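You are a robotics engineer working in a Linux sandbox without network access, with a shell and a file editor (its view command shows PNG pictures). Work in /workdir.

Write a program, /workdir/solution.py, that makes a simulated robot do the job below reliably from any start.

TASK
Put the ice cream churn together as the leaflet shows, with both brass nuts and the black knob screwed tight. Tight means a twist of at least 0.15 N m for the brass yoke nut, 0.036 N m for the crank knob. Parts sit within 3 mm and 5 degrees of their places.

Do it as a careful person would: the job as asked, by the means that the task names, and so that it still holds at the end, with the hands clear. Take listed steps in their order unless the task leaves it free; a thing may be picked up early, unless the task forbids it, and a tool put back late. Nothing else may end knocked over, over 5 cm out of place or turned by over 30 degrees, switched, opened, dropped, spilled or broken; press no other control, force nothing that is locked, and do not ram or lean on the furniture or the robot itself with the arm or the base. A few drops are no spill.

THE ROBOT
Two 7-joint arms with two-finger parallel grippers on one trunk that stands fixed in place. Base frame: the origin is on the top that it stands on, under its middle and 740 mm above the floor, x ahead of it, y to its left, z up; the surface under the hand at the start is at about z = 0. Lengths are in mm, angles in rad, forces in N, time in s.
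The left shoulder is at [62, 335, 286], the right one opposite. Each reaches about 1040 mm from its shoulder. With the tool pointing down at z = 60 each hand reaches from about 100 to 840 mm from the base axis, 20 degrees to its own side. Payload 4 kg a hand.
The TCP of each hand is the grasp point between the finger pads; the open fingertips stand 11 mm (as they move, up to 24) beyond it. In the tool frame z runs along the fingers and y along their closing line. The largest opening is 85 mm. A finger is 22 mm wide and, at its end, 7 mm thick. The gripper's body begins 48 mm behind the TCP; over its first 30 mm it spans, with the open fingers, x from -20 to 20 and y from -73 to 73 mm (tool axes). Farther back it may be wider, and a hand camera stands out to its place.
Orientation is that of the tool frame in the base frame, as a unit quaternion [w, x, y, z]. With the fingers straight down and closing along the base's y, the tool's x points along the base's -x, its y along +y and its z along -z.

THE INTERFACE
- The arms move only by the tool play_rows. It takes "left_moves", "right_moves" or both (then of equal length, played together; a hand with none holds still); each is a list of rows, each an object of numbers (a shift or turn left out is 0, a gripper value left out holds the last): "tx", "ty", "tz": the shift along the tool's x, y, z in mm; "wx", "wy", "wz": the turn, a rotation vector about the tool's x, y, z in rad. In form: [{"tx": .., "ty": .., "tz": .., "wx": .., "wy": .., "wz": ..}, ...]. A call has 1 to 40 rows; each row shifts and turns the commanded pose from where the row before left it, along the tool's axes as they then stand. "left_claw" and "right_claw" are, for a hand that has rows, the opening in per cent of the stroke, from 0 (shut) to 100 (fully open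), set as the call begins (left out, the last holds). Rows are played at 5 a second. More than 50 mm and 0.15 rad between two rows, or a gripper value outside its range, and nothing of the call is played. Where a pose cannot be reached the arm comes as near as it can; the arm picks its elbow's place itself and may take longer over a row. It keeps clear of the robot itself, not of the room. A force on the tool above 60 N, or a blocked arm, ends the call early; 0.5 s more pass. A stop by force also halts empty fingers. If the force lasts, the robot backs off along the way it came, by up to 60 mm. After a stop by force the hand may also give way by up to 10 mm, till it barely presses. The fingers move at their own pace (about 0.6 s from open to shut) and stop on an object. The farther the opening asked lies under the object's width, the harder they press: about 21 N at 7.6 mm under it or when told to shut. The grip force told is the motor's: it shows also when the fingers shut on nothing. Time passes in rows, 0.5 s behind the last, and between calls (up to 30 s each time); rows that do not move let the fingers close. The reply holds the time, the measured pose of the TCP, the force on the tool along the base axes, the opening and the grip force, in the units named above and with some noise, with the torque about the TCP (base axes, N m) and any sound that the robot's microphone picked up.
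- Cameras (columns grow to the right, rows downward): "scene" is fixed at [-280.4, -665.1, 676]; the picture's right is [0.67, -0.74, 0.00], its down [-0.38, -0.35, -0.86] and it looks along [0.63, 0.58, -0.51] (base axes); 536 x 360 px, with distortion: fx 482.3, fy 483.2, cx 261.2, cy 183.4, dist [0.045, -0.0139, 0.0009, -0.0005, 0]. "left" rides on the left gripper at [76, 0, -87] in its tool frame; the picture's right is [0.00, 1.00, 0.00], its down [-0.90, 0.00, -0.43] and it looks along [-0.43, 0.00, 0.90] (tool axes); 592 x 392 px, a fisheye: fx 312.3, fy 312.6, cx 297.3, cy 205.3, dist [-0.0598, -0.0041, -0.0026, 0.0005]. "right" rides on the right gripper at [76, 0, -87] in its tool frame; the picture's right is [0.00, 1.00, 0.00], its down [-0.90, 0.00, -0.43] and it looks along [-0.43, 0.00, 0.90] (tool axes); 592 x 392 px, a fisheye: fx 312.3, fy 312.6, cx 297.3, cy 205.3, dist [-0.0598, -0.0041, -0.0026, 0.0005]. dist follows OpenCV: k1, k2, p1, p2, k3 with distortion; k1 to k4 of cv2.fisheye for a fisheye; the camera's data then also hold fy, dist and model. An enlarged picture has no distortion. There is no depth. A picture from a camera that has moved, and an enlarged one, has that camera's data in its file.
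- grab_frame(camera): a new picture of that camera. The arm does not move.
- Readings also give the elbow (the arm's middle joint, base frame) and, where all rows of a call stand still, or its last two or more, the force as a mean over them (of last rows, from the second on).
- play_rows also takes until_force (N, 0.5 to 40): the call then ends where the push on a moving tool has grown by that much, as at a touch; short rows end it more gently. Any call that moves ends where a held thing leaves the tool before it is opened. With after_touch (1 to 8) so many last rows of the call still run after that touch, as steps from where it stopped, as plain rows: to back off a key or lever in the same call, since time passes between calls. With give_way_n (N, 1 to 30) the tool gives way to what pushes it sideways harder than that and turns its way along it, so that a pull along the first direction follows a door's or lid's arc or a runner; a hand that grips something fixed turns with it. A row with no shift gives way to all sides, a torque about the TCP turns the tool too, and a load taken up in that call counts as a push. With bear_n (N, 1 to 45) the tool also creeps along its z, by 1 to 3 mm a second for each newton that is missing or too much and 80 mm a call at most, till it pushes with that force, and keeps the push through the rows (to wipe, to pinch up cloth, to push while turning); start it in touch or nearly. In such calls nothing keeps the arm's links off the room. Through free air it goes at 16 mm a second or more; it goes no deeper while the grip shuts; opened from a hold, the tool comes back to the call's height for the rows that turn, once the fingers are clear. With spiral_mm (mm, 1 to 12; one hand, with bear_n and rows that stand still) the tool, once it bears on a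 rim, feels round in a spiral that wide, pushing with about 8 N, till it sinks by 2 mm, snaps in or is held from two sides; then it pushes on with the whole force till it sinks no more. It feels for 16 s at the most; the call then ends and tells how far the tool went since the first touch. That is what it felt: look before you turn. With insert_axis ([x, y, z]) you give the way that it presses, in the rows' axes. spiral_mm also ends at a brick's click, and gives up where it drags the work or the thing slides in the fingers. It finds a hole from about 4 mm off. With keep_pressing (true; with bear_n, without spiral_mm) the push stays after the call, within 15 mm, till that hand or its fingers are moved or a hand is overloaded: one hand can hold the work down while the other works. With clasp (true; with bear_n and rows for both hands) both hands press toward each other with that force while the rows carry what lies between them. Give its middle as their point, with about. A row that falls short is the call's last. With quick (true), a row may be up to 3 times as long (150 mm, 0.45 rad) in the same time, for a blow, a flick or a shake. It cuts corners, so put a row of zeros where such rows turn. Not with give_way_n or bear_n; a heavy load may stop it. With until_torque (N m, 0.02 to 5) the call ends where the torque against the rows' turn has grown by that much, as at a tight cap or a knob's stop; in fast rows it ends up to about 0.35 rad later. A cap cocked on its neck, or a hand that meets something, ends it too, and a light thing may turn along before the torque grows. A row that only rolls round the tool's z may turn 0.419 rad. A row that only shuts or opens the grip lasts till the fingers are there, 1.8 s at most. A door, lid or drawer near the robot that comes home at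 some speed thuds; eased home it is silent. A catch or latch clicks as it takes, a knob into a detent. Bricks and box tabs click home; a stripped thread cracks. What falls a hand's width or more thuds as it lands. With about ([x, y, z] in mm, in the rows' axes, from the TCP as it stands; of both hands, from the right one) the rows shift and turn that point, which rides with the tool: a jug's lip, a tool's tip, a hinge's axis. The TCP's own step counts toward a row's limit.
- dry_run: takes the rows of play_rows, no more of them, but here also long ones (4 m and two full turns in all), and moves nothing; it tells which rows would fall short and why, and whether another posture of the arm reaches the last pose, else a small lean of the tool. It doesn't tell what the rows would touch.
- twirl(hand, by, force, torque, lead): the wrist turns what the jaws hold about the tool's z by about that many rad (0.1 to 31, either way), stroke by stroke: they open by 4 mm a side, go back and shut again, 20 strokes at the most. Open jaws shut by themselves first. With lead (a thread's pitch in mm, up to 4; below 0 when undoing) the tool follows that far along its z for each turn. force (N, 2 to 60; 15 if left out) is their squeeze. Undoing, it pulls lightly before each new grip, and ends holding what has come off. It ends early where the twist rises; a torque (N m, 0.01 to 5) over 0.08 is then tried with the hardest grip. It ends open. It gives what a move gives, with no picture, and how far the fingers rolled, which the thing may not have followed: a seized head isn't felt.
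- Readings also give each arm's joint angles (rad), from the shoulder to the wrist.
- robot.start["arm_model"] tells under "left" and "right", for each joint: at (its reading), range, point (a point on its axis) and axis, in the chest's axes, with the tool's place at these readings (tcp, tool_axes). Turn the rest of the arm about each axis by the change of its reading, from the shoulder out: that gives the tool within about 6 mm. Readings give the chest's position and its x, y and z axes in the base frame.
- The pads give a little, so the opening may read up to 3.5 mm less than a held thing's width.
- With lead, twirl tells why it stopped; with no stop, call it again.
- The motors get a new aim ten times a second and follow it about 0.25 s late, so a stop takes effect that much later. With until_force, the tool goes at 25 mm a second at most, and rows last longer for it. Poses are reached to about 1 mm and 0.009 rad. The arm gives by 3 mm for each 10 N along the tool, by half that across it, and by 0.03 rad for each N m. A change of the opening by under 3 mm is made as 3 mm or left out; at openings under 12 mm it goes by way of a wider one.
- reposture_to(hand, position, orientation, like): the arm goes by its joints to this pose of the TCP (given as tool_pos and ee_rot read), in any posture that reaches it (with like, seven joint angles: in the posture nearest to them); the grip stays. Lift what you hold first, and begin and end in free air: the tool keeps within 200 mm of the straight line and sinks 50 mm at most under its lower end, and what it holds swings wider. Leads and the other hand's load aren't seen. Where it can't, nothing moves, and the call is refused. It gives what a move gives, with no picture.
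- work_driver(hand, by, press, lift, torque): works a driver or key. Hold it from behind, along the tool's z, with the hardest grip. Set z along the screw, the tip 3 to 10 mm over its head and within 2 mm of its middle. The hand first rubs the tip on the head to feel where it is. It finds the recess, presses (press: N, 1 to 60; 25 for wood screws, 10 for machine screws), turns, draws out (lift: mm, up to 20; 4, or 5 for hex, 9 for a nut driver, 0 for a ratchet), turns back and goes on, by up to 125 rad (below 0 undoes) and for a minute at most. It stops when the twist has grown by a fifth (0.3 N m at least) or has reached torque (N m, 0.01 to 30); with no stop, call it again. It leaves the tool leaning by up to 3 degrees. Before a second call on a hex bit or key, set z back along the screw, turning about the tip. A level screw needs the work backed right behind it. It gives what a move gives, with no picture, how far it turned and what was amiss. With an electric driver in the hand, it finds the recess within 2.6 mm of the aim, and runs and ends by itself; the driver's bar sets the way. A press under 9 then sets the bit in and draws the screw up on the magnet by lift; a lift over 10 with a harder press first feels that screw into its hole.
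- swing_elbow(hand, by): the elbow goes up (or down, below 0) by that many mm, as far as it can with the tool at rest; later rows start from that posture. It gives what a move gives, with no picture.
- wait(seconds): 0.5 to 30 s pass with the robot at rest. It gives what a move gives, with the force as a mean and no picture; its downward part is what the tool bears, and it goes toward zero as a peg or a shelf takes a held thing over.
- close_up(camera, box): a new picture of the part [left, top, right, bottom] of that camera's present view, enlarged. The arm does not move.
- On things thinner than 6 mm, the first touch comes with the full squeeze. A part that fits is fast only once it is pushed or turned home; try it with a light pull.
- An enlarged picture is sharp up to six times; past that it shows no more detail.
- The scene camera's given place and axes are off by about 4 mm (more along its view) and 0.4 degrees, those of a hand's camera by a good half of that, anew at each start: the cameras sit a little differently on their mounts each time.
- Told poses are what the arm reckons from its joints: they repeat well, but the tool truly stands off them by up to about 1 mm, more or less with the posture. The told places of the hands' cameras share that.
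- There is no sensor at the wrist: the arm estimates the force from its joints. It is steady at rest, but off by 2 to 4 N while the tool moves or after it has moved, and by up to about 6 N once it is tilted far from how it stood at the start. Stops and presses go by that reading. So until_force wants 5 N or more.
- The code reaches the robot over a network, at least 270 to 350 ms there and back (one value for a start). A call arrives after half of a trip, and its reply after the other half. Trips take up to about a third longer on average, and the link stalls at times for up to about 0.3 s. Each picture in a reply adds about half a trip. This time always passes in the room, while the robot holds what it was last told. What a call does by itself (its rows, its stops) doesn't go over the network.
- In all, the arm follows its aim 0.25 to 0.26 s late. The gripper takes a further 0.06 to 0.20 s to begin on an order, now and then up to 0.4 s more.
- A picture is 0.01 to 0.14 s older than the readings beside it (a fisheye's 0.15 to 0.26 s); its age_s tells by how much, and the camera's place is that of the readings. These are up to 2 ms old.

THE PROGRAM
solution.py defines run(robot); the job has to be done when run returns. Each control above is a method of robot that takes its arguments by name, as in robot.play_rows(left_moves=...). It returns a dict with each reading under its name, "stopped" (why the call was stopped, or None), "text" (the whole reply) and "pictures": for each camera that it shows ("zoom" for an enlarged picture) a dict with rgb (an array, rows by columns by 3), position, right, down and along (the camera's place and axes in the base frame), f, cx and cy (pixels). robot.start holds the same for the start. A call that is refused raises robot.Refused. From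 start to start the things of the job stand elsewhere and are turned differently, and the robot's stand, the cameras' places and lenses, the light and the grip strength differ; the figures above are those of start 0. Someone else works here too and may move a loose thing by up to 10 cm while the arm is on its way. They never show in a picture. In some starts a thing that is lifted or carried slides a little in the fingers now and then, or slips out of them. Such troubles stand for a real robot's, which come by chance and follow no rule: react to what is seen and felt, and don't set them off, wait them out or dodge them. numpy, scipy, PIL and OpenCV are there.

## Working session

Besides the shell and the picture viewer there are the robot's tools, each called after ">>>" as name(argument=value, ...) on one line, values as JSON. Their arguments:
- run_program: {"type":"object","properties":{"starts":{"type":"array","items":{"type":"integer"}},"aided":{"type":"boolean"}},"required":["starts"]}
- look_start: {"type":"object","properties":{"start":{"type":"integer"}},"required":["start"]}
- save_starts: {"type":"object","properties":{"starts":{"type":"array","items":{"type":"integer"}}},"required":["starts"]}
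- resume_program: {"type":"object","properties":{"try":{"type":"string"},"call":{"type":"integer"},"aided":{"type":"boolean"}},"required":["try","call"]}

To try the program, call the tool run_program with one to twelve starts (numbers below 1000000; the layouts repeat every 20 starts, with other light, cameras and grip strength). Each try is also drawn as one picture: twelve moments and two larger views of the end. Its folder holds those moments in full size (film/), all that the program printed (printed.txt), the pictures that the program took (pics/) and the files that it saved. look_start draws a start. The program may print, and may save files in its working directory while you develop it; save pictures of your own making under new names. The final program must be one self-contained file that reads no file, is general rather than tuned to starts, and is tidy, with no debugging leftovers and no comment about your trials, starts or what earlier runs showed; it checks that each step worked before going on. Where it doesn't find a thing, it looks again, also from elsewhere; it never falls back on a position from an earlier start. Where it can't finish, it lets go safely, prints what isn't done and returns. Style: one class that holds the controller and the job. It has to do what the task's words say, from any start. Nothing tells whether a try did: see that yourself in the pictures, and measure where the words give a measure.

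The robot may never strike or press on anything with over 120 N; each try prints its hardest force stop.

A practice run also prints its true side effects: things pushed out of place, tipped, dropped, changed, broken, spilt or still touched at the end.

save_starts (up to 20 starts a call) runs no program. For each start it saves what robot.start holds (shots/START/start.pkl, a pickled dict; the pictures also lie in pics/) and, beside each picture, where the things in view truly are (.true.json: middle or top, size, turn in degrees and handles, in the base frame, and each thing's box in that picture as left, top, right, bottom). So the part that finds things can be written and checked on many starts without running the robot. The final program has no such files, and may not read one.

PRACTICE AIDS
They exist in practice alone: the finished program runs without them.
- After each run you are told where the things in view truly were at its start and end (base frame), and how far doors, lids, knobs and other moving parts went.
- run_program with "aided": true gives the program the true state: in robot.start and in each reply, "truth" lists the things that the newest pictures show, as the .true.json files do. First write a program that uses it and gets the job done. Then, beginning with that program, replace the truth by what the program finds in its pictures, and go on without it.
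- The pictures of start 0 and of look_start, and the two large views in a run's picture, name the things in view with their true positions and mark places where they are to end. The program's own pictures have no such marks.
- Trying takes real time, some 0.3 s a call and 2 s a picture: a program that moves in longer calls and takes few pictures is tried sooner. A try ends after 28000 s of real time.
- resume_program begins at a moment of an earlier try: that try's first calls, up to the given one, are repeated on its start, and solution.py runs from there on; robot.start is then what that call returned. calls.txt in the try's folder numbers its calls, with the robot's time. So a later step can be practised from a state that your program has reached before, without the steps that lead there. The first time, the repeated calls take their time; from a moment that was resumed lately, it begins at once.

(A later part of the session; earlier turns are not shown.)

```bash
cd /workdir && cat src/c_fit.py src/cs_search.py src/d_arm.py
```

```text
# ---------------------------------------------------------------- fitting a shape to pictures

def visible_edges(body, pose, view, blockers=()):
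    """Indices of the edge samples of a shape at this pose that the view should show."""
    eye = apply(inverse(pose), view.pose[:3, 3])
    front = np.einsum("nkj,nj->nk", body.normals, eye - body.points) > 0
    index = np.flatnonzero((front[:, 0] != front[:, 1]) | (body.sharp & front[:, 0]))
    index = index[in_picture(view, project(view, apply(pose, body.points[index])))]
    index = index[~hidden(body.solids, body.points[index], eye, -0.15)]
    for other, where, margin in (*blockers, *view.blockers):
        back = inverse(where)
        points = apply(back @ pose, body.points[index])
        index = index[~hidden(other.solids, points, apply(back, view.pose[:3, 3]), margin)]
    return index


def match_edges(body, pose, view, index, reach):
    """For each edge sample, the picture's best edge within about reach mm across it.

    Gives the sample, the direction in which it should move, by how much, how clear the edge is
    (0 to 1), and the size of a pixel there.
    """
    points = apply(pose, body.points[index])
    pixels = project(view, points)
    slopes = np.stack([project(view, points + 0.1 * axis) - pixels for axis in (X, Y, Z)], -1) / 0.1
    along = np.einsum("nij,nj->ni", slopes, body.tangents[index] @ pose[:3, :3].T)
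    across = unit(along)[:, ::-1] * (1, -1)
    ways = np.einsum("ni,nij->nj", across, slopes)
    pixel = 1 / norm(ways)
    spread = np.maximum(reach / pixel, 1.2)
    steps = np.arange(-(half := int(min(2.5 * spread.max(), 60)) + 2), half + 1)
    grid = pixels[:, None] + steps[:, None] * across[:, None]
    aside = 1.5 * unit(along)[:, None]
    before, middle, after = (sample(view.image, grid + k * aside) for k in (-1, 0, 1))
    rise = norm(np.gradient(before + middle + after, axis=1)) / 3
    sideways = norm(after - before) / 3
    clear = rise ** 2 / (rise ** 2 + 4 * sideways ** 2 + view.noise ** 2)
    peak = (rise >= np.roll(rise, 1, 1)) & (rise > np.roll(rise, -1, 1))
    peak[:, [0, -1]] = False
    merit = peak * clear * rise ** 0.3 * np.exp(-0.5 * (steps / spread[:, None]) ** 2)
    best = np.clip(merit.argmax(1), 1, len(steps) - 2)
    row = np.arange(len(index))
    a, b, c = (rise[row, best + k] for k in (-1, 0, 1))
    offset = steps[best] + np.clip((a - c) / (2 * (a - 2 * b + c) - 1e-6), -0.5, 0.5)
    return Record(points=points, ways=unit(ways), gap=offset * pixel, pixel=pixel,
                  clear=clear[row, best] * peak[row, best] * sample(view.trust, grid[None, row, best])[0],
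                  length=body.lengths[index] * norm(along) * pixel)


def edge_terms(found, centre, reach):
    """Least-squares rows of matched edges for a turn about centre and a shift, with weights."""
    rows = np.c_[np.cross(found.points - centre, found.ways), found.ways]
    slack = np.maximum(reach, 1.2 * found.pixel)
    weights = found.clear * found.length / (1 + (found.gap / slack) ** 2) ** 2
    return rows, weights * 12 / (found.length.sum() + 20) / (0.4 * slack) ** 2


def agreement(body, pose, views, blockers=(), slack=0.3):
    """The share of the shape's visible edges that the views show, and their length in mm."""
    shown = total = 0.0
    for view in views:
        index = visible_edges(body, pose, view, blockers)
        if len(index):
            found = match_edges(body, pose, view, index, slack)
            close = np.exp(-0.5 * (found.gap / np.maximum(slack, found.pixel)) ** 2)
            shown += found.length @ (found.clear * close)
            total += found.length.sum()
    return shown / (total + 20), total


def evidence(body, pose, views, blockers):
    """The length of a shape's edges that the views show, beyond what chance would give."""
    share, length = agreement(body, pose, views, blockers)
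    return (share - 0.25) * length


def fit(body, start, views, doubt, blockers=(), reaches=(3, 2, 1.2, 0.7, 0.4, 0.25), prior=None):
    """Refines a pose. doubt: how far it may be from the prior, as turns and shifts (6) or as the
    inverse of their covariance (6 x 6), in the base frame about the shape's middle."""
    pose, prior = start, start if prior is None else prior
    stiffness = np.diag(np.asarray(doubt, float) ** -2) if np.ndim(doubt) == 1 else doubt
    for k, reach in enumerate(reaches):
        if k % 2 == 0:
            seen = [(view, visible_edges(body, pose, view, blockers)) for view in views]
        for _ in range(2):
            centre = apply(pose, body.centre)
            away = np.r_[rotvec(pose @ inverse(prior)), centre - apply(prior, body.centre)]
            matrix, vector = stiffness.copy(), -stiffness @ away
            for view, index in seen:
                if len(index):
                    found = match_edges(body, pose, view, index, reach)
                    rows, weights = edge_terms(found, centre, reach)
                    matrix += rows.T * weights @ rows
                    vector += rows.T * weights @ found.gap
            step = np.linalg.solve(matrix, vector)
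            pose = shift(step[3:]) @ turn(step[:3], centre) @ pose
    return pose


def best_fit(body, starts, views, doubt, blockers):
    """The pose that fits best, refined from each of the starts, and its agreement."""
    poses = [fit(body, start, views, doubt, blockers) for start in starts]
    scores = [agreement(body, pose, views, blockers)[0] for pose in poses]
    return poses[np.argmax(scores)], max(scores)


def doubt_about(axes, doubts, centre):
    """For fit: doubts given as turns about and shifts along the axes of a pose."""
    back = axes[:3, :3].T
    lever = np.cross(axes[:3, 3] - centre, np.eye(3))
    change = np.block([[back, np.zeros((3, 3))], [back @ lever, back]])
    return change.T / np.square(doubts) @ change


def contrast(view, points, blockers):
    """How uneven the picture is at the points; 0 if most of them are hidden."""
    count = len(points)
    for body, pose, margin in (*blockers, *view.blockers):
        back = inverse(pose)
        points = points[~hidden(body.solids, apply(back, points), apply(back, view.pose[:3, 3]), margin + 4)]
    if len(points) < count / 2:
        return 0.0
    shades = sample(view.image, project(view, points)[None]).mean(-1)
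    return shades.std() / shades.mean()


def make_view(picture, pose, blockers=()):
    """A picture prepared for matching, taken from the camera pose given."""
    raw = picture["rgb"].astype(np.float32)
    image = cv2.GaussianBlur(raw, (0, 0), 0.9)
    grain = np.median(norm(np.gradient(image[::3], axis=1)[:, ::3]))
    fisheye = picture["dist"] if picture.get("model") == "fisheye" else None
    return Record(image=image, pose=pose, fisheye=fisheye, noise=float(np.clip(2.0 * grain, 1.5, 4)),
                  focal=np.array([picture["f"], picture.get("fy", picture["f"])]),
                  middle=np.array([picture["cx"], picture["cy"]]), blockers=list(blockers),
                  trust=np.ones(image.shape[:2], np.float32))


def told_pose(picture):
    axes = np.c_[picture["right"], picture["down"], picture["along"]]
    return frame(*Rotation.from_matrix(axes).as_matrix().T, picture["position"])


def calibrate(body, start, views):
    """Finds how a camera truly sits on its mount, and the pose of a thing that stands on the table,
    from views of that thing from all round."""
    pose, offset = start, np.eye(4)
    stiffness = np.diag(np.array([1e-3, 1e-3, 0.1, 10, 10, 0.1, 0.004, 0.004, 0.004, 2, 2, 3]) ** -2)
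    for reach in (4, 4, 3, 3, 2, 2, 1.2, 1.2, 0.7, 0.7, 0.5, 0.4, 0.4):
        away = np.r_[rotvec(pose @ inverse(start)), pose[:3, 3] - start[:3, 3], rotvec(offset), offset[:3, 3]]
        matrix, vector = stiffness.copy(), -stiffness @ away
        for view in views:
            view.pose = view.told @ offset
            found = match_edges(body, pose, view, visible_edges(body, pose, view), reach)
            rows, weights = edge_terms(found, pose[:3, 3], reach)
            axes, eye = view.pose[:3, :3], view.pose[:3, 3]
            rows = np.c_[rows, -np.cross(found.points - eye, found.ways) @ axes, -found.ways @ axes]
            matrix += 4 * rows.T * weights @ rows
            vector += 4 * rows.T * weights @ found.gap
        step = np.linalg.solve(matrix, vector)
        pose = shift(step[3:6]) @ turn(step[:3], pose[:3, 3]) @ pose
        offset = offset @ shift(step[9:]) @ turn(step[6:9])
    for view in views:
        view.pose = view.told @ offset
    return pose, offset


# ---------------------------------------------------------------- searching the table

CELL, LEVEL, WAYS = 2.0, 4.0, 8


def changes(view, earlier):
    """A copy of a view in which only that counts which the nearest of the earlier views did not show."""
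    before = min(earlier, key=lambda other: norm(other.pose[:3, 3] - view.pose[:3, 3]))
    rows, columns = view.trust.shape
    rays = (np.mgrid[:columns, :rows].T - view.middle) / view.focal @ view.pose[:3, :2].T + view.pose[:3, 2]
    points = view.pose[:3, 3] - rays * view.pose[2, 3] / np.minimum(rays[..., 2:], -0.01)
    pixels = project(before, points.reshape(-1, 3)).reshape(rows, columns, 2)
    new, old = np.log(view.image + 15), np.log(sample(before.image, pixels) + 15)
    old += np.median((new - old)[::5, ::5], axis=(0, 1))
    gap = np.maximum(new - cv2.dilate(old, None), cv2.erode(old, None) - new).max(-1)
    changed = (gap > 0.1) | ~in_picture(before, pixels)
    return Record(**{**vars(view), "trust": cv2.dilate(changed.astype(np.float32), np.ones((9, 9)))})


def table_edges(view, half=320):
    """The view's edges laid on the table's plane round the camera, one map for each direction,
    and a last map that tells how much each cell counts."""
    eye = view.pose[:3, 3]
    steps = np.arange(-half, half + 1.0)
    x, y = np.meshgrid(steps, steps, indexing="ij")
    points = np.stack([eye[0] + x, eye[1] + y, 0 * x], -1)
    pixels = project(view, points.reshape(-1, 3)).reshape(*x.shape, 2)
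    flat = sample(view.image, pixels)
    dx, dy = np.gradient(flat, axis=(0, 1))
    double = ((dx + 1j * dy) ** 2).sum(-1)
    rise, angle = np.sqrt(np.abs(double)), np.angle(double) / 2
    here, across = np.stack([y, x], -1) + half, np.stack([np.sin(angle), np.cos(angle)], -1)
    ridge = (rise >= sample(rise, here + across)) & (rise >= sample(rise, here - across))
    clear = ridge * sample(view.trust, pixels) * rise ** 2 / (rise ** 2 + view.noise ** 2)
    weight = np.exp(-(x ** 2 + y ** 2) / (0.45 * eye[2]) ** 2) * in_picture(view, pixels)
    for body, pose, _ in view.blockers:
        back = inverse(pose)
        free = ~hidden(body.solids, apply(back, points[::8, ::8].reshape(-1, 3)), apply(back, eye), 2)
        weight *= cv2.resize(free.reshape(x[::8, ::8].shape).astype(float), x.shape)
    maps = []
    for way in range(WAYS):
        fits = clear * np.maximum(np.cos(2 * (angle - way * np.pi / WAYS)), 0) ** 3
        fits = cv2.GaussianBlur(cv2.dilate(fits.astype(np.float32), np.ones((3, 3))), (0, 0), 1.0)
        maps.append((fits - 0.8 * cv2.GaussianBlur(fits, (0, 0), 6)) * weight)
    return np.array([*maps, weight], np.float32)[:, ::2, ::2].copy()


def edge_volume(views, top=170):
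    """Edge strength by height, direction and place: where the views agree there is a real edge."""
    eyes = np.array([view.pose[:3, 3] for view in views])
    low = eyes[:, :2].min(0) - 260
    rows, columns = np.ceil((eyes[:, :2].max(0) + 280 - low) / CELL).astype(int)
    maps = [table_edges(view) for view in views]
    levels = []
    for z in np.arange(0, top, LEVEL):
        total = np.zeros((WAYS + 1, rows, columns), np.float32)
        for eye, layers in zip(eyes, maps):
            scale = 1 - z / eye[2]
            row, column = (eye[:2] - low) / CELL - scale * (len(layers[0]) // 2)
            warp = np.array([[scale, 0, column], [0, scale, row]])
            total += [cv2.warpAffine(layer, warp, (columns, rows)) for layer in layers]
        levels.append((100 * total[:-1] / (total[-1] + 0.25)).astype(np.int8))
    return Record(levels=levels, low=low)


def template(body, pose, count=80):
    """Evenly spread samples of the level edges that a shape shows from above, and their normals' angles."""
    eye = apply(inverse(pose), (0, 0, 700))
    front = np.einsum("nkj,nj->nk", body.normals, eye - body.points) > 0
    points, tangents = apply(pose, body.points), body.tangents @ pose[:3, :3].T
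    shown = (front[:, 0] != front[:, 1]) | (body.sharp & front[:, 0])
    shown &= ~hidden(body.solids, body.points, eye, -0.15) & (points[:, 2] < 165)
    lengths = np.cumsum(shown * body.lengths * norm(tangents[:, :2]) ** 3)
    index = np.searchsorted(lengths, (np.arange(count) + 0.5) / count * lengths[-1])
    return points[index], np.arctan2(-tangents[index, 0], tangents[index, 1])


def proposals(volume, item, rests, count):
    """The likeliest (strength, pose) of a thing on the table: its rests, turned and shifted all over."""
    rows, columns = volume.levels[0].shape[1:]
    found = []
    for rest in rests:
        points, angles = template(item.body, rest)
        levels = np.clip(np.round(points[:, 2] / LEVEL).astype(int), 0, len(volume.levels) - 1)
        sweep = item.period if abs(rest[2, 2]) > 0.999 else 2 * np.pi
        turns = max(1, int(sweep * min(norm(points[:, :2]).max(), 200) / 4))
        best, best_yaw = np.zeros((rows, columns), np.int16), np.zeros((rows, columns), np.float32)
        for yaw in np.linspace(0, sweep, turns, endpoint=False):
            cells = np.round(apply(turn(Z * yaw), points)[:, :2] / CELL).astype(int)
            ways = np.round((angles + yaw) / np.pi * WAYS).astype(int) % WAYS
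            score = np.zeros_like(best)
            for level, way, (i, j) in zip(levels, ways, cells):
                layer = volume.levels[level][way, max(i, 0):rows + min(i, 0), max(j, 0):columns + min(j, 0)]
                score[max(-i, 0):rows - max(i, 0), max(-j, 0):columns - max(j, 0)] += layer
            best_yaw[score > best] = yaw
            np.maximum(best, score, out=best)
        for i, j in zip(*np.nonzero((best == maximum_filter(best, 9)) & (best > best.max() * 0.4))):
            place = volume.low + np.array([i, j]) * CELL
            found.append((best[i, j] / 100 / len(points), upright((*place, 0), best_yaw[i, j]) @ rest))
    return sorted(found, key=lambda entry: -entry[0])[:count]


def overlap(body, pose, others):
    """The share of a shape's surface that lies in or on other shapes."""
    points = apply(pose, body.cloud[::len(body.cloud) // 150 + 1])
    inside = np.zeros(len(points), bool)
    for other, where, _ in others:
        if norm(apply(where, other.centre) - apply(pose, body.centre)) < other.radius + body.radius:
            local = apply(inverse(where), points)
            for piece in other.solids:
                inside |= (local @ piece.planes[:, :3].T + piece.planes[:, 3]).max(1) < 1.5
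    return inside.mean()


def alike(body, pose, other):
    """Whether a shape lies in about the same place and the same way up at both poses."""
    return norm(apply(pose, body.centre) - apply(other, body.centre)) < 8 and pose[:3, 2] @ other[:3, 2] > 0.9


def colour_of(body, pose, views):
    """Tells "black" if the middle of a thing is far darker than the rest, "brass" if it lacks blue."""
    points = apply(pose, 0.3 * body.centre + 0.7 * body.cloud[::len(body.cloud) // 60 + 1])
    shades = [np.median(sample(view.image, project(view, points)[None])[0], axis=0)
              / np.median(view.image[::9, ::9].max(-1)) for view in views]
    red, _, blue = np.transpose(shades)
    return "black" if np.median(red) < 0.45 else "brass" if (blue / red).min() < 0.42 else None


def with_lugs(pose, views):
    """A pose of the pail, turned if the views show its red lugs elsewhere."""
    lugs = [(x, y, LUG_TOP) for x in (-97, -79, 79, 97) for y in range(-12, 13, 3)]
    poses = [pose @ turn(Z * spin * DEG) for spin in range(180)]
    points = np.array([apply(turned, lugs) for turned in poses])
    redness = np.zeros(len(poses))
    for view in views:
        pixels = project(view, points.reshape(-1, 3)).reshape(len(poses), -1, 2)
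        red, green, _ = np.moveaxis(sample(view.image, pixels), -1, 0)
        redness += (in_picture(view, pixels) & (red > 1.6 * green + 10)).mean(1)
    return poses[redness.argmax()] if redness.max() > 1.3 * redness[0] + 0.3 else pose


def tumbles(item):
    """Attitudes all round, in which a fallen part may lean on something."""
    poses = []
    for tilt in np.arange(20, 180, 20) * DEG:
        count = max(1, round(item.period * np.sin(tilt) / 0.42))
        poses += [resting(item.body, turn(Y * tilt) @ turn(Z * item.period * k / count), 3) for k in range(count)]
    return poses


def other_ways_up(item, pose):
    """Poses in the same place for which a part could be mistaken."""
    poses = [pose @ turn(X * np.pi, item.body.centre)]
    place = apply(pose, item.body.centre) * (1, 1, 0)
    for rest in () if item.period else item.rests:
        poses += [upright(place, yaw * DEG) @ rest for yaw in range(0, 360 if abs(rest[2, 2]) < 0.999 else 1, 45)]
    return poses


def search(volume, views, item, rests, others, boards):
    """The pose of a thing that the views bear out best, clear of the others, and how well they do."""
    body = item.body
    doubt = (0.15, 0.15, 0.15, 4, 4, 5) if item.grips else (0.002, 0.002, 0.1, 3, 3, 0.5)
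    best, best_score, tried = None, 0.0, []
    for strength, pose in proposals(volume, item, rests, 40 * len(rests) + 200):
        middle = apply(pose, body.centre)
        if len(tried) > 12 + len(rests) or sum(norm(middle - place) < 25 for place in tried) > 5:
            continue
        if overlap(body, pose, others) > 0.3 or any(alike(body, pose, other) for other in item.ruled_out):
            continue
        tried.append(middle)
        near = sorted(views, key=lambda view: norm(view.pose[:2, 3] - middle[:2]))
        near = [view for view in near if len(visible_edges(body, pose, view, others)) > 12]
        near = near[:4 if item.grips else 6]
        if len(near) < 2:
            continue
        pose = fit(body, pose, near, doubt, others)
        corners = apply(pose, body.corners)
        foot = (corners[:, 2] - ground(boards, corners, -4)).min()
        share, length = agreement(body, pose, near, others)
        score = (strength + share) * min(1, 1.15 - 3 * overlap(body, pose, others)) * (1 if -5 < foot < 14 else 0.5)
        score *= min(1, 1.5 * length / agreement(body, pose, near)[1])
        if item.colour and colour_of(body, pose, near) != item.colour:
            score *= 0.7
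        if score > best_score:
            best, best_score = pose, score
    return best, best_score


# ---------------------------------------------------------------- the arms

def arm_layout(model, chest):
    """Shoulder, link lengths, joint senses and limits, from the arm's model stretched upright."""
    points = np.array([*model["point"], model["tcp"]], float)
    axes = np.array(model["axis"], float)
    for joint, angle in enumerate(model["at"]):
        back = turn(-angle * axes[joint], points[joint])
        points[joint + 1:] = apply(back, points[joint + 1:])
        axes[joint + 1:] = axes[joint + 1:] @ back[:3, :3].T
    limits = np.array(model["range"])[:, 1]
    limits[:6:2] = np.minimum(limits[:6:2], 2.4)    # keeps the rolling joints off their ends
    return Record(shoulder=np.r_[points[0, :2], points[1, 2]] + chest, links=np.diff(points[1::2, 2]),
                  senses=np.sign(axes[:, 1] + axes[:, 2]), limits=limits)


def euler_angles(matrices):
    """Both sets of z-y-z angles of rotation matrices."""
    first = np.arctan2(matrices[..., 1, 2], matrices[..., 0, 2])
    second = np.arccos(np.clip(matrices[..., 2, 2], -1, 1))
    third = np.arctan2(matrices[..., 2, 1], -matrices[..., 2, 0])
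    return wrap(np.stack([np.stack([first, second, third], -1),
                          np.stack([first + np.pi, -second, third + np.pi], -1)], -2))


def postures(arm, poses):
    """Joint angles (pose, posture, joint) that reach the poses with the elbow up, and the room that
    each posture leaves to the limits, in rad."""
    poses = np.asarray(poses)[:, None]
    upper, fore, hand = arm.links
    line = poses[..., :3, 3] - hand * poses[..., :3, 2] - arm.shoulder
    span, line = norm(line)[..., None], unit(line)
    near = np.minimum((upper ** 2 - fore ** 2 + span ** 2) / (2 * span), upper - 0.01)
    up = unit(Z - line * line[..., 2:])
    out = np.cross(up, line) * np.sign(arm.shoulder[1])
    swing = np.arange(-30, 61, 15)[:, None] * DEG
    elbow = near * line + np.sqrt(upper ** 2 - near ** 2) * (np.cos(swing) * up + np.sin(swing) * out)
    first, second = unit(elbow), unit(span * line - elbow)
    hinge = unit(np.cross(first, second))
    shoulder, forearm = (np.stack([np.cross(hinge, link), hinge, link], -1) for link in (first, second))
    bend = np.arccos(np.clip((first * second).sum(-1), -1, 1))[..., None]
    inner = euler_angles(shoulder)
    outer = euler_angles(forearm.swapaxes(-1, -2) @ poses[..., :3, :3] * (-1, -1, 1))
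    joints = np.concatenate([np.concatenate([inner[..., i, :], bend, outer[..., j, :]], -1)
                             for i, j in product((0, 1), (0, 1))], 1) * arm.senses
    room = (arm.limits - np.abs(joints)).min(-1)
    return joints, np.minimum(room, (upper + fore - 8 - span[..., 0]) / 120)


def between(start, goal, step=45, angle=0.14, long_way=False):
    """Poses from start (left out) to goal along a straight line, swinging and rolling evenly."""
    swing = swing_between(start[:3, 2], goal[:3, 2])
    roll = heading(inverse(turn(swing) @ start) @ goal)
    roll -= long_way * np.copysign(2 * np.pi, roll)
    line = goal[:3, 3] - start[:3, 3]
    count = int(max(1, np.ceil(norm(line) / step), np.ceil(np.hypot(norm(swing), roll) / angle)))
    return [shift(line * part) @ turn(swing * part, start[:3, 3]) @ start @ turn(Z * roll * part)
            for part in np.arange(1, count + 1) / count]


def rows_through(poses):
    """The rows that lead from the first pose through the others."""
    steps = (inverse(a) @ b for a, b in zip(poses, poses[1:]))
    return [dict(zip(("tx", "ty", "tz", "wx", "wy", "wz"), map(float, (*step[:3, 3], *rotvec(step)))))
            for step in steps]


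def box_gaps(boxes, tool, columns):
    """For each box of a hand, the gap to the nearest of the points (3 x n); below 0 if one is inside."""
    back = inverse(tool).astype(np.float32)
    x, y, z = back[:3, :3] @ columns + back[:3, 3:]
    near = (np.abs(x - 20) < 115) & (np.abs(y) < 115) & (np.abs(z + 170) < 235)
    low = np.where(boxes[:, 0] == 0, (0, -99, 0), boxes[:, 0])
    gaps = [np.maximum(low[:, k, None] - values, values - boxes[:, 1, k, None])
            for k, values in enumerate((x[near], np.abs(y[near]), z[near]))]
    return np.maximum(np.maximum(gaps[0], gaps[1]), gaps[2]).min(1, initial=100)
```

```bash
cd /workdir && cat dev/chain.py dev/stress.py dev/inst.py dev/sub.py dev/build.sh
```

```text
# offline: drop a part in random stable poses near its origin, and follow the planner's pick / set-down chain
exec(open('/workdir/dev/stable.py').read().split("if __name__")[0])
exec(open('/workdir/dev/plan1.py').read().split("if __name__")[0].split("\n",1)[1])
ST=pickle.load(open('tmp/stable.pkl','rb')); COM={}
def put(b,hand,tool):
    x,y,z,w=Rotation.from_matrix(tool[:3,:3]).as_quat(); b.state=dict(b.state); b.state[hand+'_ee_rot']=[w,x,y,z]; b.state[hand+'_tool_pos']=tool[:3,3]
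def parked(b):
    for h,s in zip(HANDS,(1,-1)): put(b,h,pointing_down((480,540*s,400),-150*s*DEG))
def rest_at(b,name,down,yaw,xy):
    body=b.things[name].body
    R_=turn(Z*yaw)@turn(swing_between(down,-Z)) if down[2]<.9999 else turn(Z*yaw)@turn(X*np.pi)
    p=shift(*xy,0)@resting(body,R_)
    g=ground(b.boards(),apply(p,body.corners),0)
    return shift(0,0,g.max())@p,np.ptp(g)==0
def settled(b,name,pose):
    body=b.things[name].body
    if name not in COM: COM[name]=com(name,body)
    d0=-pose[2,:3]; d=settle(body.corners,COM[name],unit(d0+1e-4))
    if d@d0>0.9997: return pose
    p=turn(swing_between(pose[:3,:3]@d,-Z),apply(pose,body.centre))@pose
    return shift(0,0,apply(pose,body.corners)[:,2].min()-apply(p,body.corners)[:,2].min())@p
def state(s,name):
    b=mk(s)
    for n in ORDER[:ORDER.index(name)]:
        b.things[n].pose=b.seat(n)[0]; b.mounted.add(n)
        if n in NUTS: b.things[n].pose[2,3]=129.5
    return b
def chain(b,name,limit=5):
    item=b.things[name]; out=[]
    for k in range(limit):
        parked(b); b.load=None
        c,p=next(b.pick_plans(name),(np.inf,None))
        out.append(f"[{item.pose[0,3]:.0f},{item.pose[1,3]:.0f} t{lean(item.pose)/DEG:.0f}]")
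        if p is None:
            c,q=next(b.push_plans(name),(np.inf,None))
            if q is None: return None,out+['NO PICK NO PUSH']
            out.append(f'PUSH {c:.1f} el{np.arcsin(min(1,-q.goal[2,2]))/DEG:.0f}'); item.pose=shift(PUSH*q.way)@item.pose
            item.pose[2,3]+=ground(b.boards(),apply(item.pose,item.body.centre)[None])[0]-apply(item.pose,item.body.corners)[:,2].min(); continue
        out.append(f"{c:.1f}{p.hand[0]} w{p.grasp.site.width:.0f} p{p.side.pitch/DEG:.0f} el{np.arcsin(min(1,-p.goal[2,2]))/DEG:.0f}")
        if p.direct: return k,out
        b.load=p.load; item.pose=None; put(b,p.hand,p.then[0])
        c,q=next(b.set_down_plans(b.load,b.scene()),(np.inf,None))
        if q is None: return None,out+['NO SETDOWN']
        w=q.then[0]@b.load.held; low=apply(w,item.body.corners)[:,2].min(); fl=ground(b.boards(),apply(w,item.body.centre)[None])[0]; out.append(f'>t{lean(w)/DEG:.0f} d{low-fl:.0f} el{np.arcsin(min(1,-q.goal[2,2]))/DEG:.0f}'); item.pose=settled(b,name,shift(0,0,fl-low)@w)
    return None,out+['LOOP']
def cases(name,count,seed=0,spread=70):
    rng=np.random.default_rng(seed); D=ST['first nut' if name in NUTS else name]
    ok=[s for s in range(20) if os.path.exists(f'tmp/poses{s}.pkl')]
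    while count:
        s=int(rng.choice(ok)); b=state(s,name); item=b.things[name]; o=apply(item.pose,item.body.centre)
        for _ in range(30):
            p,flat=rest_at(b,name,D[rng.integers(len(D))],rng.uniform(0,2*np.pi),o[:2]+rng.normal(size=2)*spread)
            sc=b.scene(name)
            if flat and sc.tree.query(apply(p,item.body.cloud))[0].min()>4 and 130<p[0,3]<600: break
        else: continue
        if os.environ.get('TOUCH'):
            way=compass(rng.uniform(0,6.28)) if rng.random()<.6 else unit((b.things['pail'].pose-p)[:3,3]*(1,1,0))
            for _ in range(150):
                q,flat=rest_at(b,name,-p[2,:3],0,(0,0)); q=shift(way)@p; g=ground(b.boards(),apply(q,item.body.corners),0)
                q[2,3]+=g.max()-apply(q,item.body.corners)[:,2].min()
                if sc.tree.query(apply(q,item.body.cloud))[0].min()<2.5: break
                p=q
            else: continue
            if np.ptp(g)>0: continue
        item.pose=p; count-=1
        yield s,b
if __name__=='__main__':
    name=sys.argv[1].replace('_',' '); tally={}
    for k,(s,b) in enumerate(cases(name,int(sys.argv[2]),int(sys.argv[3]) if len(sys.argv)>3 else 0)):
        t0=time.time(); p0=b.things[name].pose; n,out=chain(b,name); tally[n]=tally.get(n,0)+1
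        if n is None or n>int(os.environ.get('SHOW',1)): print(k,s,n,' '.join(out),'%.0fs'%(time.time()-t0),flush=True)
    print(name,tally)


# ======== dev: drop test
def _grip(self,name):
    for k in range(6):
        if self.load is not None: self.set_down()
        self.locate(name)
        if not (plan:=self.pick(name)):
            self.push_clear(name); raise RuntimeError('no hand could get at the '+name)
        if plan.direct: log('DIRECT after',k); return
    raise RuntimeError('no direct grip for the '+name)
def _drop(self,name,rng):
    l=self.load; hand=l.hand; tool=self.tool(hand); pail=self.things['pail'].pose[:3,3]
    cargo=self.cargo(name,l.held)
    way=ways_out(self.scene(),self.arms[hand],tool,self.opening(hand),cargo)[1]
    self.move(hand,*way[0],step=25)
    top=self.tool(hand); to=(pail-top[:3,3])*(1,1,0); d=max(0,norm(to)-125)*rng.uniform(0,1)
    tilt=rng.uniform(.2,.6)*compass(rng.uniform(0,6.28))
    g=shift(unit(to)*d+20*Z)@turn(tilt,top[:3,3])@top
    if not self.can_follow(hand,between(top,g,23)): g=shift(unit(to)*d)@top
    self.move(hand,g,step=23)
    self.load=None; log('DROP',name,ps(g))
    self.move(hand,shift(unit(to)*20)@g,step=10,opening=WIDE_OPEN)
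def _build(self):
    rng=np.random.default_rng(int(abs(sum(self.start0['left_tool_pos']))*10)+SEED)
    if not self.persist(self.set_up): return
    res=[]; self.stud_sides=dict(zip(NUTS,(1,-1)))
    for name in rng.permutation(DROPS):
        name=str(name)
        if time.time()-_T0>LIMIT: break
        if not self.persist(_grip.__get__(self),name): res.append(name+' PRE'); self.persist(self.clear_hands); continue
        try: _drop(self,name,rng)
        except RuntimeError as e: log('dropfail',e)
        ok=self.persist(_grip.__get__(self),name); res.append(name+(' ok' if ok else ' FAIL')); log('RESULT',res[-1])
        self.persist(self.clear_hands)
    _print(res)
Dev.build=_build
DROPS=[*NUTS,'knob','crank','crank','cover','dasher','can','yoke']; SEED=0; LIMIT=2700


# ======== dev instrumentation
import pickle, glob, time, traceback, os
np.set_printoptions(precision=1, suppress=True, linewidth=200)
TN=dict(pail='ice cream pail',leaflet='churn leaflet',basket='ironing basket',yoke='churn yoke',can='cream can',dasher='ice cream dasher',cover='can cover',crank='ice cream crank',knob='crank knob')
TN.update({n:'brass yoke nut' for n in NUTS})
_LOG=open('log.txt','w'); _B=[None]; _T0=time.time(); _STOP=[None]
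def log(*a):
    b=_B[0]; print(f"[{b.n} {b.state['clock']:.0f}s r{time.time()-_T0:.0f}]"+' '*b.depth,*a,file=_LOG,flush=True)
def ps(p):
    return 'None' if p is None else f"({p[0,3]:.1f},{p[1,3]:.1f},{p[2,3]:.1f} l{lean(p)/DEG:.1f} h{heading(p)/DEG:.0f})"
def _overlay(view,body,pose,bl):
    im=np.clip(view.image[:,:,::-1],0,255).astype(np.uint8).copy()
    idx=visible_edges(body,pose,view,bl)
    if len(idx):
        f=match_edges(body,pose,view,idx,0.3); ok=f.clear*np.exp(-.5*(f.gap/np.maximum(.3,f.pixel))**2)
        for (u,v),o in zip(project(view,f.points),ok):
            cv2.circle(im,(int(u*8),int(v*8)),9,(0,255,0) if o>.4 else (255,0,255),-1,cv2.LINE_AA,3)
    s=440/max(im.shape[:2]); im=cv2.resize(im[::-1,::-1],None,fx=s,fy=s,interpolation=cv2.INTER_AREA)
    return cv2.copyMakeBorder(im,0,440-im.shape[0],0,440-im.shape[1],0)
def snap(tag,body,pose,views,bl=()):
    cv2.imwrite(f'o{_B[0].n:04d}_{tag.replace(" ","")}.jpg',np.hstack([_overlay(v,body,pose,bl) for v in views[:4]]),[1,80])
_agreement=agreement; _AG=[]
def agreement(body,pose,views,blockers=(),slack=0.3):
    r=_agreement(body,pose,views,blockers,slack); _AG.append((r[0],r[1],body,pose,views,blockers)); del _AG[:-80]; return r
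_contrast=contrast
def contrast(v,p,b):
    r=_contrast(v,p,b); log('contrast %.3f'%r)
    if unit(v.pose[:3,3]-p.mean(0))[2]<.9: cv2.imwrite(f'o{_B[0].n:04d}_mouth.jpg',np.clip(v.image[::-1,::-1,::-1],0,255).astype(np.uint8))
    return r
_wl=with_lugs
def with_lugs(p,v):
    r=_wl(p,v)
    if r is not p: log('LUGS turned',ps(p),'->',ps(r),_B[0].err('pail',r))
    return r
_search=search
def search(volume,views,item,rests,*a,**k):
    t0=time.process_time(); p,s=_search(volume,views,item,rests,*a,**k); b=_B[0]; n=[n for n,t in b.things.items() if t is item][0]
    log('search' if rests is item.rests else 'TUMBLE',n,ps(p),'%.2f'%s,b.err(n,p),'%.0fs'%(time.process_time()-t0)); return p,s
class Stop(Exception): pass
class Dev(ChurnBuilder):
    KEEP=('cameras','stud_sides','mounted','offered','load','holder','parked','mishaps','n','step','truth','start0')
    def __init__(self,robot):
        _B[0]=self; self.n=0; self.depth=0; self.step=0; self.truth={}; self.skip=0; self.k=0; self.state=robot.start
        if robot.start['clock']<0.3:
            self.start0=robot.start; ChurnBuilder.__init__(self,robot); self.eat(robot.start)
        else:
            key='%.2f_%.1f'%(robot.start['clock'],sum(robot.start['left_tool_pos'])+sum(robot.start['right_tool_pos']))
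            fs=sorted(glob.glob('/workdir/runs/*/ck_*_%s.pkl'%key))
            if not fs:
                fs=sorted(glob.glob('/workdir/runs/*/ck_*_%.2f_*.pkl'%robot.start['clock']))
            d=pickle.load(open(fs[-1],'rb'))
            ChurnBuilder.__init__(self,Record(start=d['start0'])); self.robot=robot; self.state=robot.start
            for n,t in d.pop('things').items(): self.things[n].__dict__.update(t)
            self.__dict__.update(d); self.mounted=set(self.mounted); self.offered|=self.mounted; self.skip=self.step; log('resumed',fs[-1])
            if os.path.exists(f:=os.path.dirname(fs[-1])+'/first.pkl'): self.first_views=[Record(**{**v,'image':v['image'].astype(np.float32)}) for v in pickle.load(open(f,'rb'))]
    def ck(self,tag):
        d={k:v for k,v in self.__dict__.items() if k in self.KEEP+EXTRA_KEEP}
        d['things']={n:{k:v for k,v in t.__dict__.items() if k not in('body','rests','grips','period','dark','colour')} for n,t in self.things.items()}
        d['cameras']={h:Record(**{**c.__dict__,'lens':Record(**{**c.lens.__dict__,'image':np.zeros(c.lens.image.shape,np.uint8)})}) for h,c in self.cameras.items()}
        d['start0']={**self.start0,'pictures':{h:{**p,'rgb':p['rgb']*0} for h,p in self.start0['pictures'].items()}}
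        if self.n==getattr(self,'ckn',-1) or self.last not in ('play_rows','wait','twirl','close_up'): return
        self.ckn=self.n
        if self.first_views and self.step>1 and not os.path.exists('first.pkl'): pickle.dump([{**v.__dict__,'image':np.round(v.image).astype(np.uint8),'trust':None,'blockers':[]} for v in self.first_views],open('first.pkl','wb'))
        key='%.2f_%.1f'%(self.state['clock'],sum(self.state['left_tool_pos'])+sum(self.state['right_tool_pos']))
        pickle.dump(d,open(f'ck_{self.n:04d}{tag.replace(" ","")}_{key}.pkl','wb'))
    last=None
    def eat(self,r):
        t=r.get('truth')
        if t:
            t=t['things'] if isinstance(t,dict) else t
            for x in t:
                if x['name']=='brass yoke nut':
                    self.truth.setdefault('nuts',[]); self.truth['nuts']=[y for y in self.truth['nuts'] if norm(np.subtract(y['centre'],x['centre']))>15][-3:]+[x]
                else:
                    o=self.truth.get(x['name'])
                    if o and 'centre' in x and 'centre' in o and norm(np.subtract(o['centre'],x['centre']))>4 and not(self.load and TN[self.load.name]==x['name']): log('TRUTH moved',x['name'],o['centre'],'->',x['centre'],'tilt',x.get('tilt'))
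                    self.truth[x['name']]=x
    def err(self,n,p):
        if p is None or not self.truth: return ''
        c=apply(p,self.things[n].body.centre)
        ts=self.truth.get('nuts',[]) if n in NUTS else [self.truth[TN[n]]] if TN.get(n) in self.truth else []
        if not ts: return ''
        t=min(ts,key=lambda t:norm(c-t['centre'])); return f"err{c-t['centre']} ttilt{t.get('tilt')} tyaw{t.get('yaw')}"
    def call(self,name,**a):
        try: r=ChurnBuilder.call(self,name,**a)
        except self.robot.Refused as e:
            self.n+=1; self.last=None; log('REFUSED',name,str(e)[:300]); raise
        self.n+=1; self.last=name; self.eat(r)
        if 'out of reach' in r.get('text','') and name!='dry_run': log('REACH',[l for l in r['text'].split('\n') if 'out of reach' in l])
        if r.get('stopped'): log('stopped',name,r['stopped'][:160],{k:v for k,v in a.items() if 'moves' not in k})
        if name=='dry_run' and 'would fall short' in r['text']: log('dry',r['text'][:260].replace('\n',' '))
        elif name=='twirl' or 'spiral_mm' in a: log(name,' | '.join(l for l in r['text'].split('\n') if not l.startswith(('left_','right_','chest','clock','truth','head pan','stops so')))[:400])
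        elif 'sound' in r.get('text','') or 'heard' in r.get('text',''): log('SOUND',[l for l in r['text'].split('\n') if 'sound' in l or 'heard' in l])
        return r
    def persist(self,step,*a,**k):
        self.k+=1
        if self.k<self.skip: return True
        self.step=self.k; self.ck('step'); 
        if STOP_AT and self.k>=STOP_AT: raise Stop
        log('STEP',self.k,step.__name__,a); return ChurnBuilder.persist(self,step,*a,**k)
def _wrap(name,before=None,after=None,ck=False):
    f=getattr(ChurnBuilder,name)
    def g(self,*a,**k):
        if ck: self.ck(name)
        if before and (x:=before(self,*a,**k)) is not None: log(name,*x)
        self.depth+=1; del _AG[:]
        try: r=f(self,*a,**k)
        except RuntimeError as e:
            if not hasattr(e,'seen'):
                e.seen=1; log('!!',name,e)
                if _AG: x=max(_AG,key=lambda x:x[0]); log('   best agreement %.2f'%x[0]); snap('fail'+name,*x[2:])
            raise
        finally: self.depth-=1
        if after: log(name,'->',*after(self,r,*a,**k))
        return r
    g.__name__=name; setattr(Dev,name,g)
def _measured(s,r,n,views):
    snap('m'+n,s.things[n].body,r[0],views,s.others(n)); return n,ps(r[0]),'%.2f'%r[1],s.err(n,r[0])
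def _inhand(s,r):
    x=max(_AG,key=lambda x:x[0]); l=s.load; p=s.tool(l.hand)@l.held; snap('h'+l.name,x[2],p,x[4],x[5])
    v=x[4][0]; pickle.dump(dict(view=Record(**{**v.__dict__,'image':v.image.astype(np.float16),'blockers':[]}),tool=s.tool(l.hand),opening=s.opening(l.hand),name=l.name,site=l.site,first=_AG[0][3],best=p,truth=s.truth,poses={n:t.pose for n,t in s.things.items()}),open(f'h{s.n:04d}.pkl','wb'))
    return 'change %.1f score %.2f first %.2f'%(r,x[0],_AG[0][0]),ps(p),s.err(l.name,p),'w',s.opening(l.hand)
def _seat(s,r,n):
    best={}
    for x in _AG:
        if id(x[2]) not in best or x[0]>best[id(x[2])][0]: best[id(x[2])]=x
    for k,x in enumerate(best.values()): snap(f's{n}{k}',*x[2:])
    return ps(r[0]),r[1],[('%.2f'%x[0],ps(x[3])) for x in best.values()]
def _plan(s,r,*a):
    if r is None: return ('NO PLAN',)
    if not hasattr(r,'side') and not hasattr(r,'turn') and not r.then: return (r.hand[0],)
    return r.hand,ps(r.goal),*((f'pitch {r.side.pitch/DEG:.0f} direct {r.direct} open {r.opening:.0f} w {r.grasp.site.width}',) if hasattr(r,'side') else ())
_nm=lambda s,*a,**k:[x for x in a if isinstance(x,(str,int,float))]
for _n in ('set_up','survey','set_down','spin_down','tighten_nut','tighten_knob','set_crank','clear_hands'): _wrap(_n,_nm)
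for _n in ('locate','insert'): _wrap(_n,_nm,ck=True)
_wrap('pick',_nm,lambda s,r,n:(r.direct,'w',s.opening(s.load.hand),'ag %.2f'%_AG[-1][0] if _AG else '') if r else ('NONE',))
_wrap('measure',lambda s,n,v:_dump(s,'m',n,v) or None,_measured); _wrap('look_in_hand',None,_inhand); _wrap('sight_seat',None,_seat)
_wrap('in_place',None,lambda s,r,n:(n,r,ps(inverse(s.things['pail'].pose)@s.things[n].pose)))
def _dump(s,tag,name,views):
    pickle.dump(dict(name=name,views=[(v.n,v.pose,v.blockers[0][1],v.opening) for v in views],poses={n:t.pose for n,t in s.things.items()},ruled={n:t.ruled_out for n,t in s.things.items()},mounted=set(s.mounted),truth=s.truth),open(f'{tag}{s.n:04d}.pkl','wb')); return ()
_wrap('take_stock',lambda s,v,names,w=None:(w,*_dump(s,'k',w,v)))
_pic=ChurnBuilder.picture
def _picture(s,hand,*a,**k):
    v=_pic(s,hand,*a,**k); v.n=s.n; v.opening=s.opening(hand); return v
Dev.picture=_picture
_wrap('push_clear',_nm)
_wrap('reposture',lambda s,h,g,l:(h,np.round(s.state[h+'_joint angles'],1),'like',l),lambda s,r,h,*a:(r,np.round(s.state[h+'_joint angles'],1)))
_st=ChurnBuilder.still_there
def _still(self,n,views):
    del _AG[:]; r=_st(self,n,views)
    if _AG and (not r or _AG[-1][0]<.42): log('still_there',n,r,'%.2f %.0fmm'%_AG[-1][:2]); snap('t'+n,*_AG[-1][2:])
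    return r
Dev.still_there=_still
_fp=ChurnBuilder.follow_pail
def _follow(self,start,views):
    old=self.things['pail'].pose; t0=time.process_time(); r=_fp(self,start,views); p=self.things['pail'].pose
    if not r or old is None or norm(p[:3,3]-old[:3,3])+90*abs(heading(p@inverse(old)))>2: log('follow_pail',r,ps(old),'->',ps(p),'%.2f'%_AG[-1][0],self.err('pail',p),len(views),'t%.1f'%(time.process_time()-t0))
    return r
Dev.follow_pail=_follow
_rf=ChurnBuilder.reach_first
def _reach(self,*a):
    r=_rf(self,*a); t=_plan(self,r)
    if len(t)>1 or r is None: log('reach',*t,r and np.round(self.state[r.hand+'_joint angles'],1))
    elif abs(self.state[r.hand+'_joint angles'][0])>2 or abs(self.state[r.hand+'_joint angles'][2])>2: log('wound',r.hand,np.round(self.state[r.hand+'_joint angles'],1))
    return r
Dev.reach_first=_reach
_lg=ChurnBuilder.let_go
def _letgo(self,hand,opening):
    if self.carries(hand): log('let_go',self.load.name,ps(self.tool(hand)@self.load.held),'F',self.state[hand+'_wrist_force'])
    _lg(self,hand,opening)
Dev.let_go=_letgo
_print=print
def print(*a,**k):
    if 'file' in k: _print(*a,**k)
    else:
        log('PRINT',*a)
        if not a[0].startswith('Done'): _print(*a)
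EXTRA_KEEP=(); STOP_AT=0
def run(robot):
    b=Dev(robot)
    try: b.build()
    except Stop: pass
    except Exception: log(traceback.format_exc()); _print(traceback.format_exc()[-600:])
    _print('calls',b.n,'clock',b.state['clock'],'real %.0f'%(time.time()-_T0))
def sub(p,a,b,n=1):
    p='/workdir/src/'+p if '/' not in p else p
    s=open(p).read(); assert s.count(a)>=1,(p,a)
    assert n==0 or s.count(a)==1,('multiple',p,a)
    open(p,'w').write(s.replace(a,b))
def between_(p,a,b,new):
    "replace from start of a up to start of b"
    p='/workdir/src/'+p if '/' not in p else p
    s=open(p).read(); assert s.count(a)==1,(s.count(a),a); i=s.index(a); j=s.index(b,i+1) if b else len(s)
    open(p,'w').write(s[:i]+new+s[j:])
#!/bin/bash
cd /workdir; cat src/*.py "$@" > solution.py; python3 -m py_compile solution.py && wc -l solution.py
```

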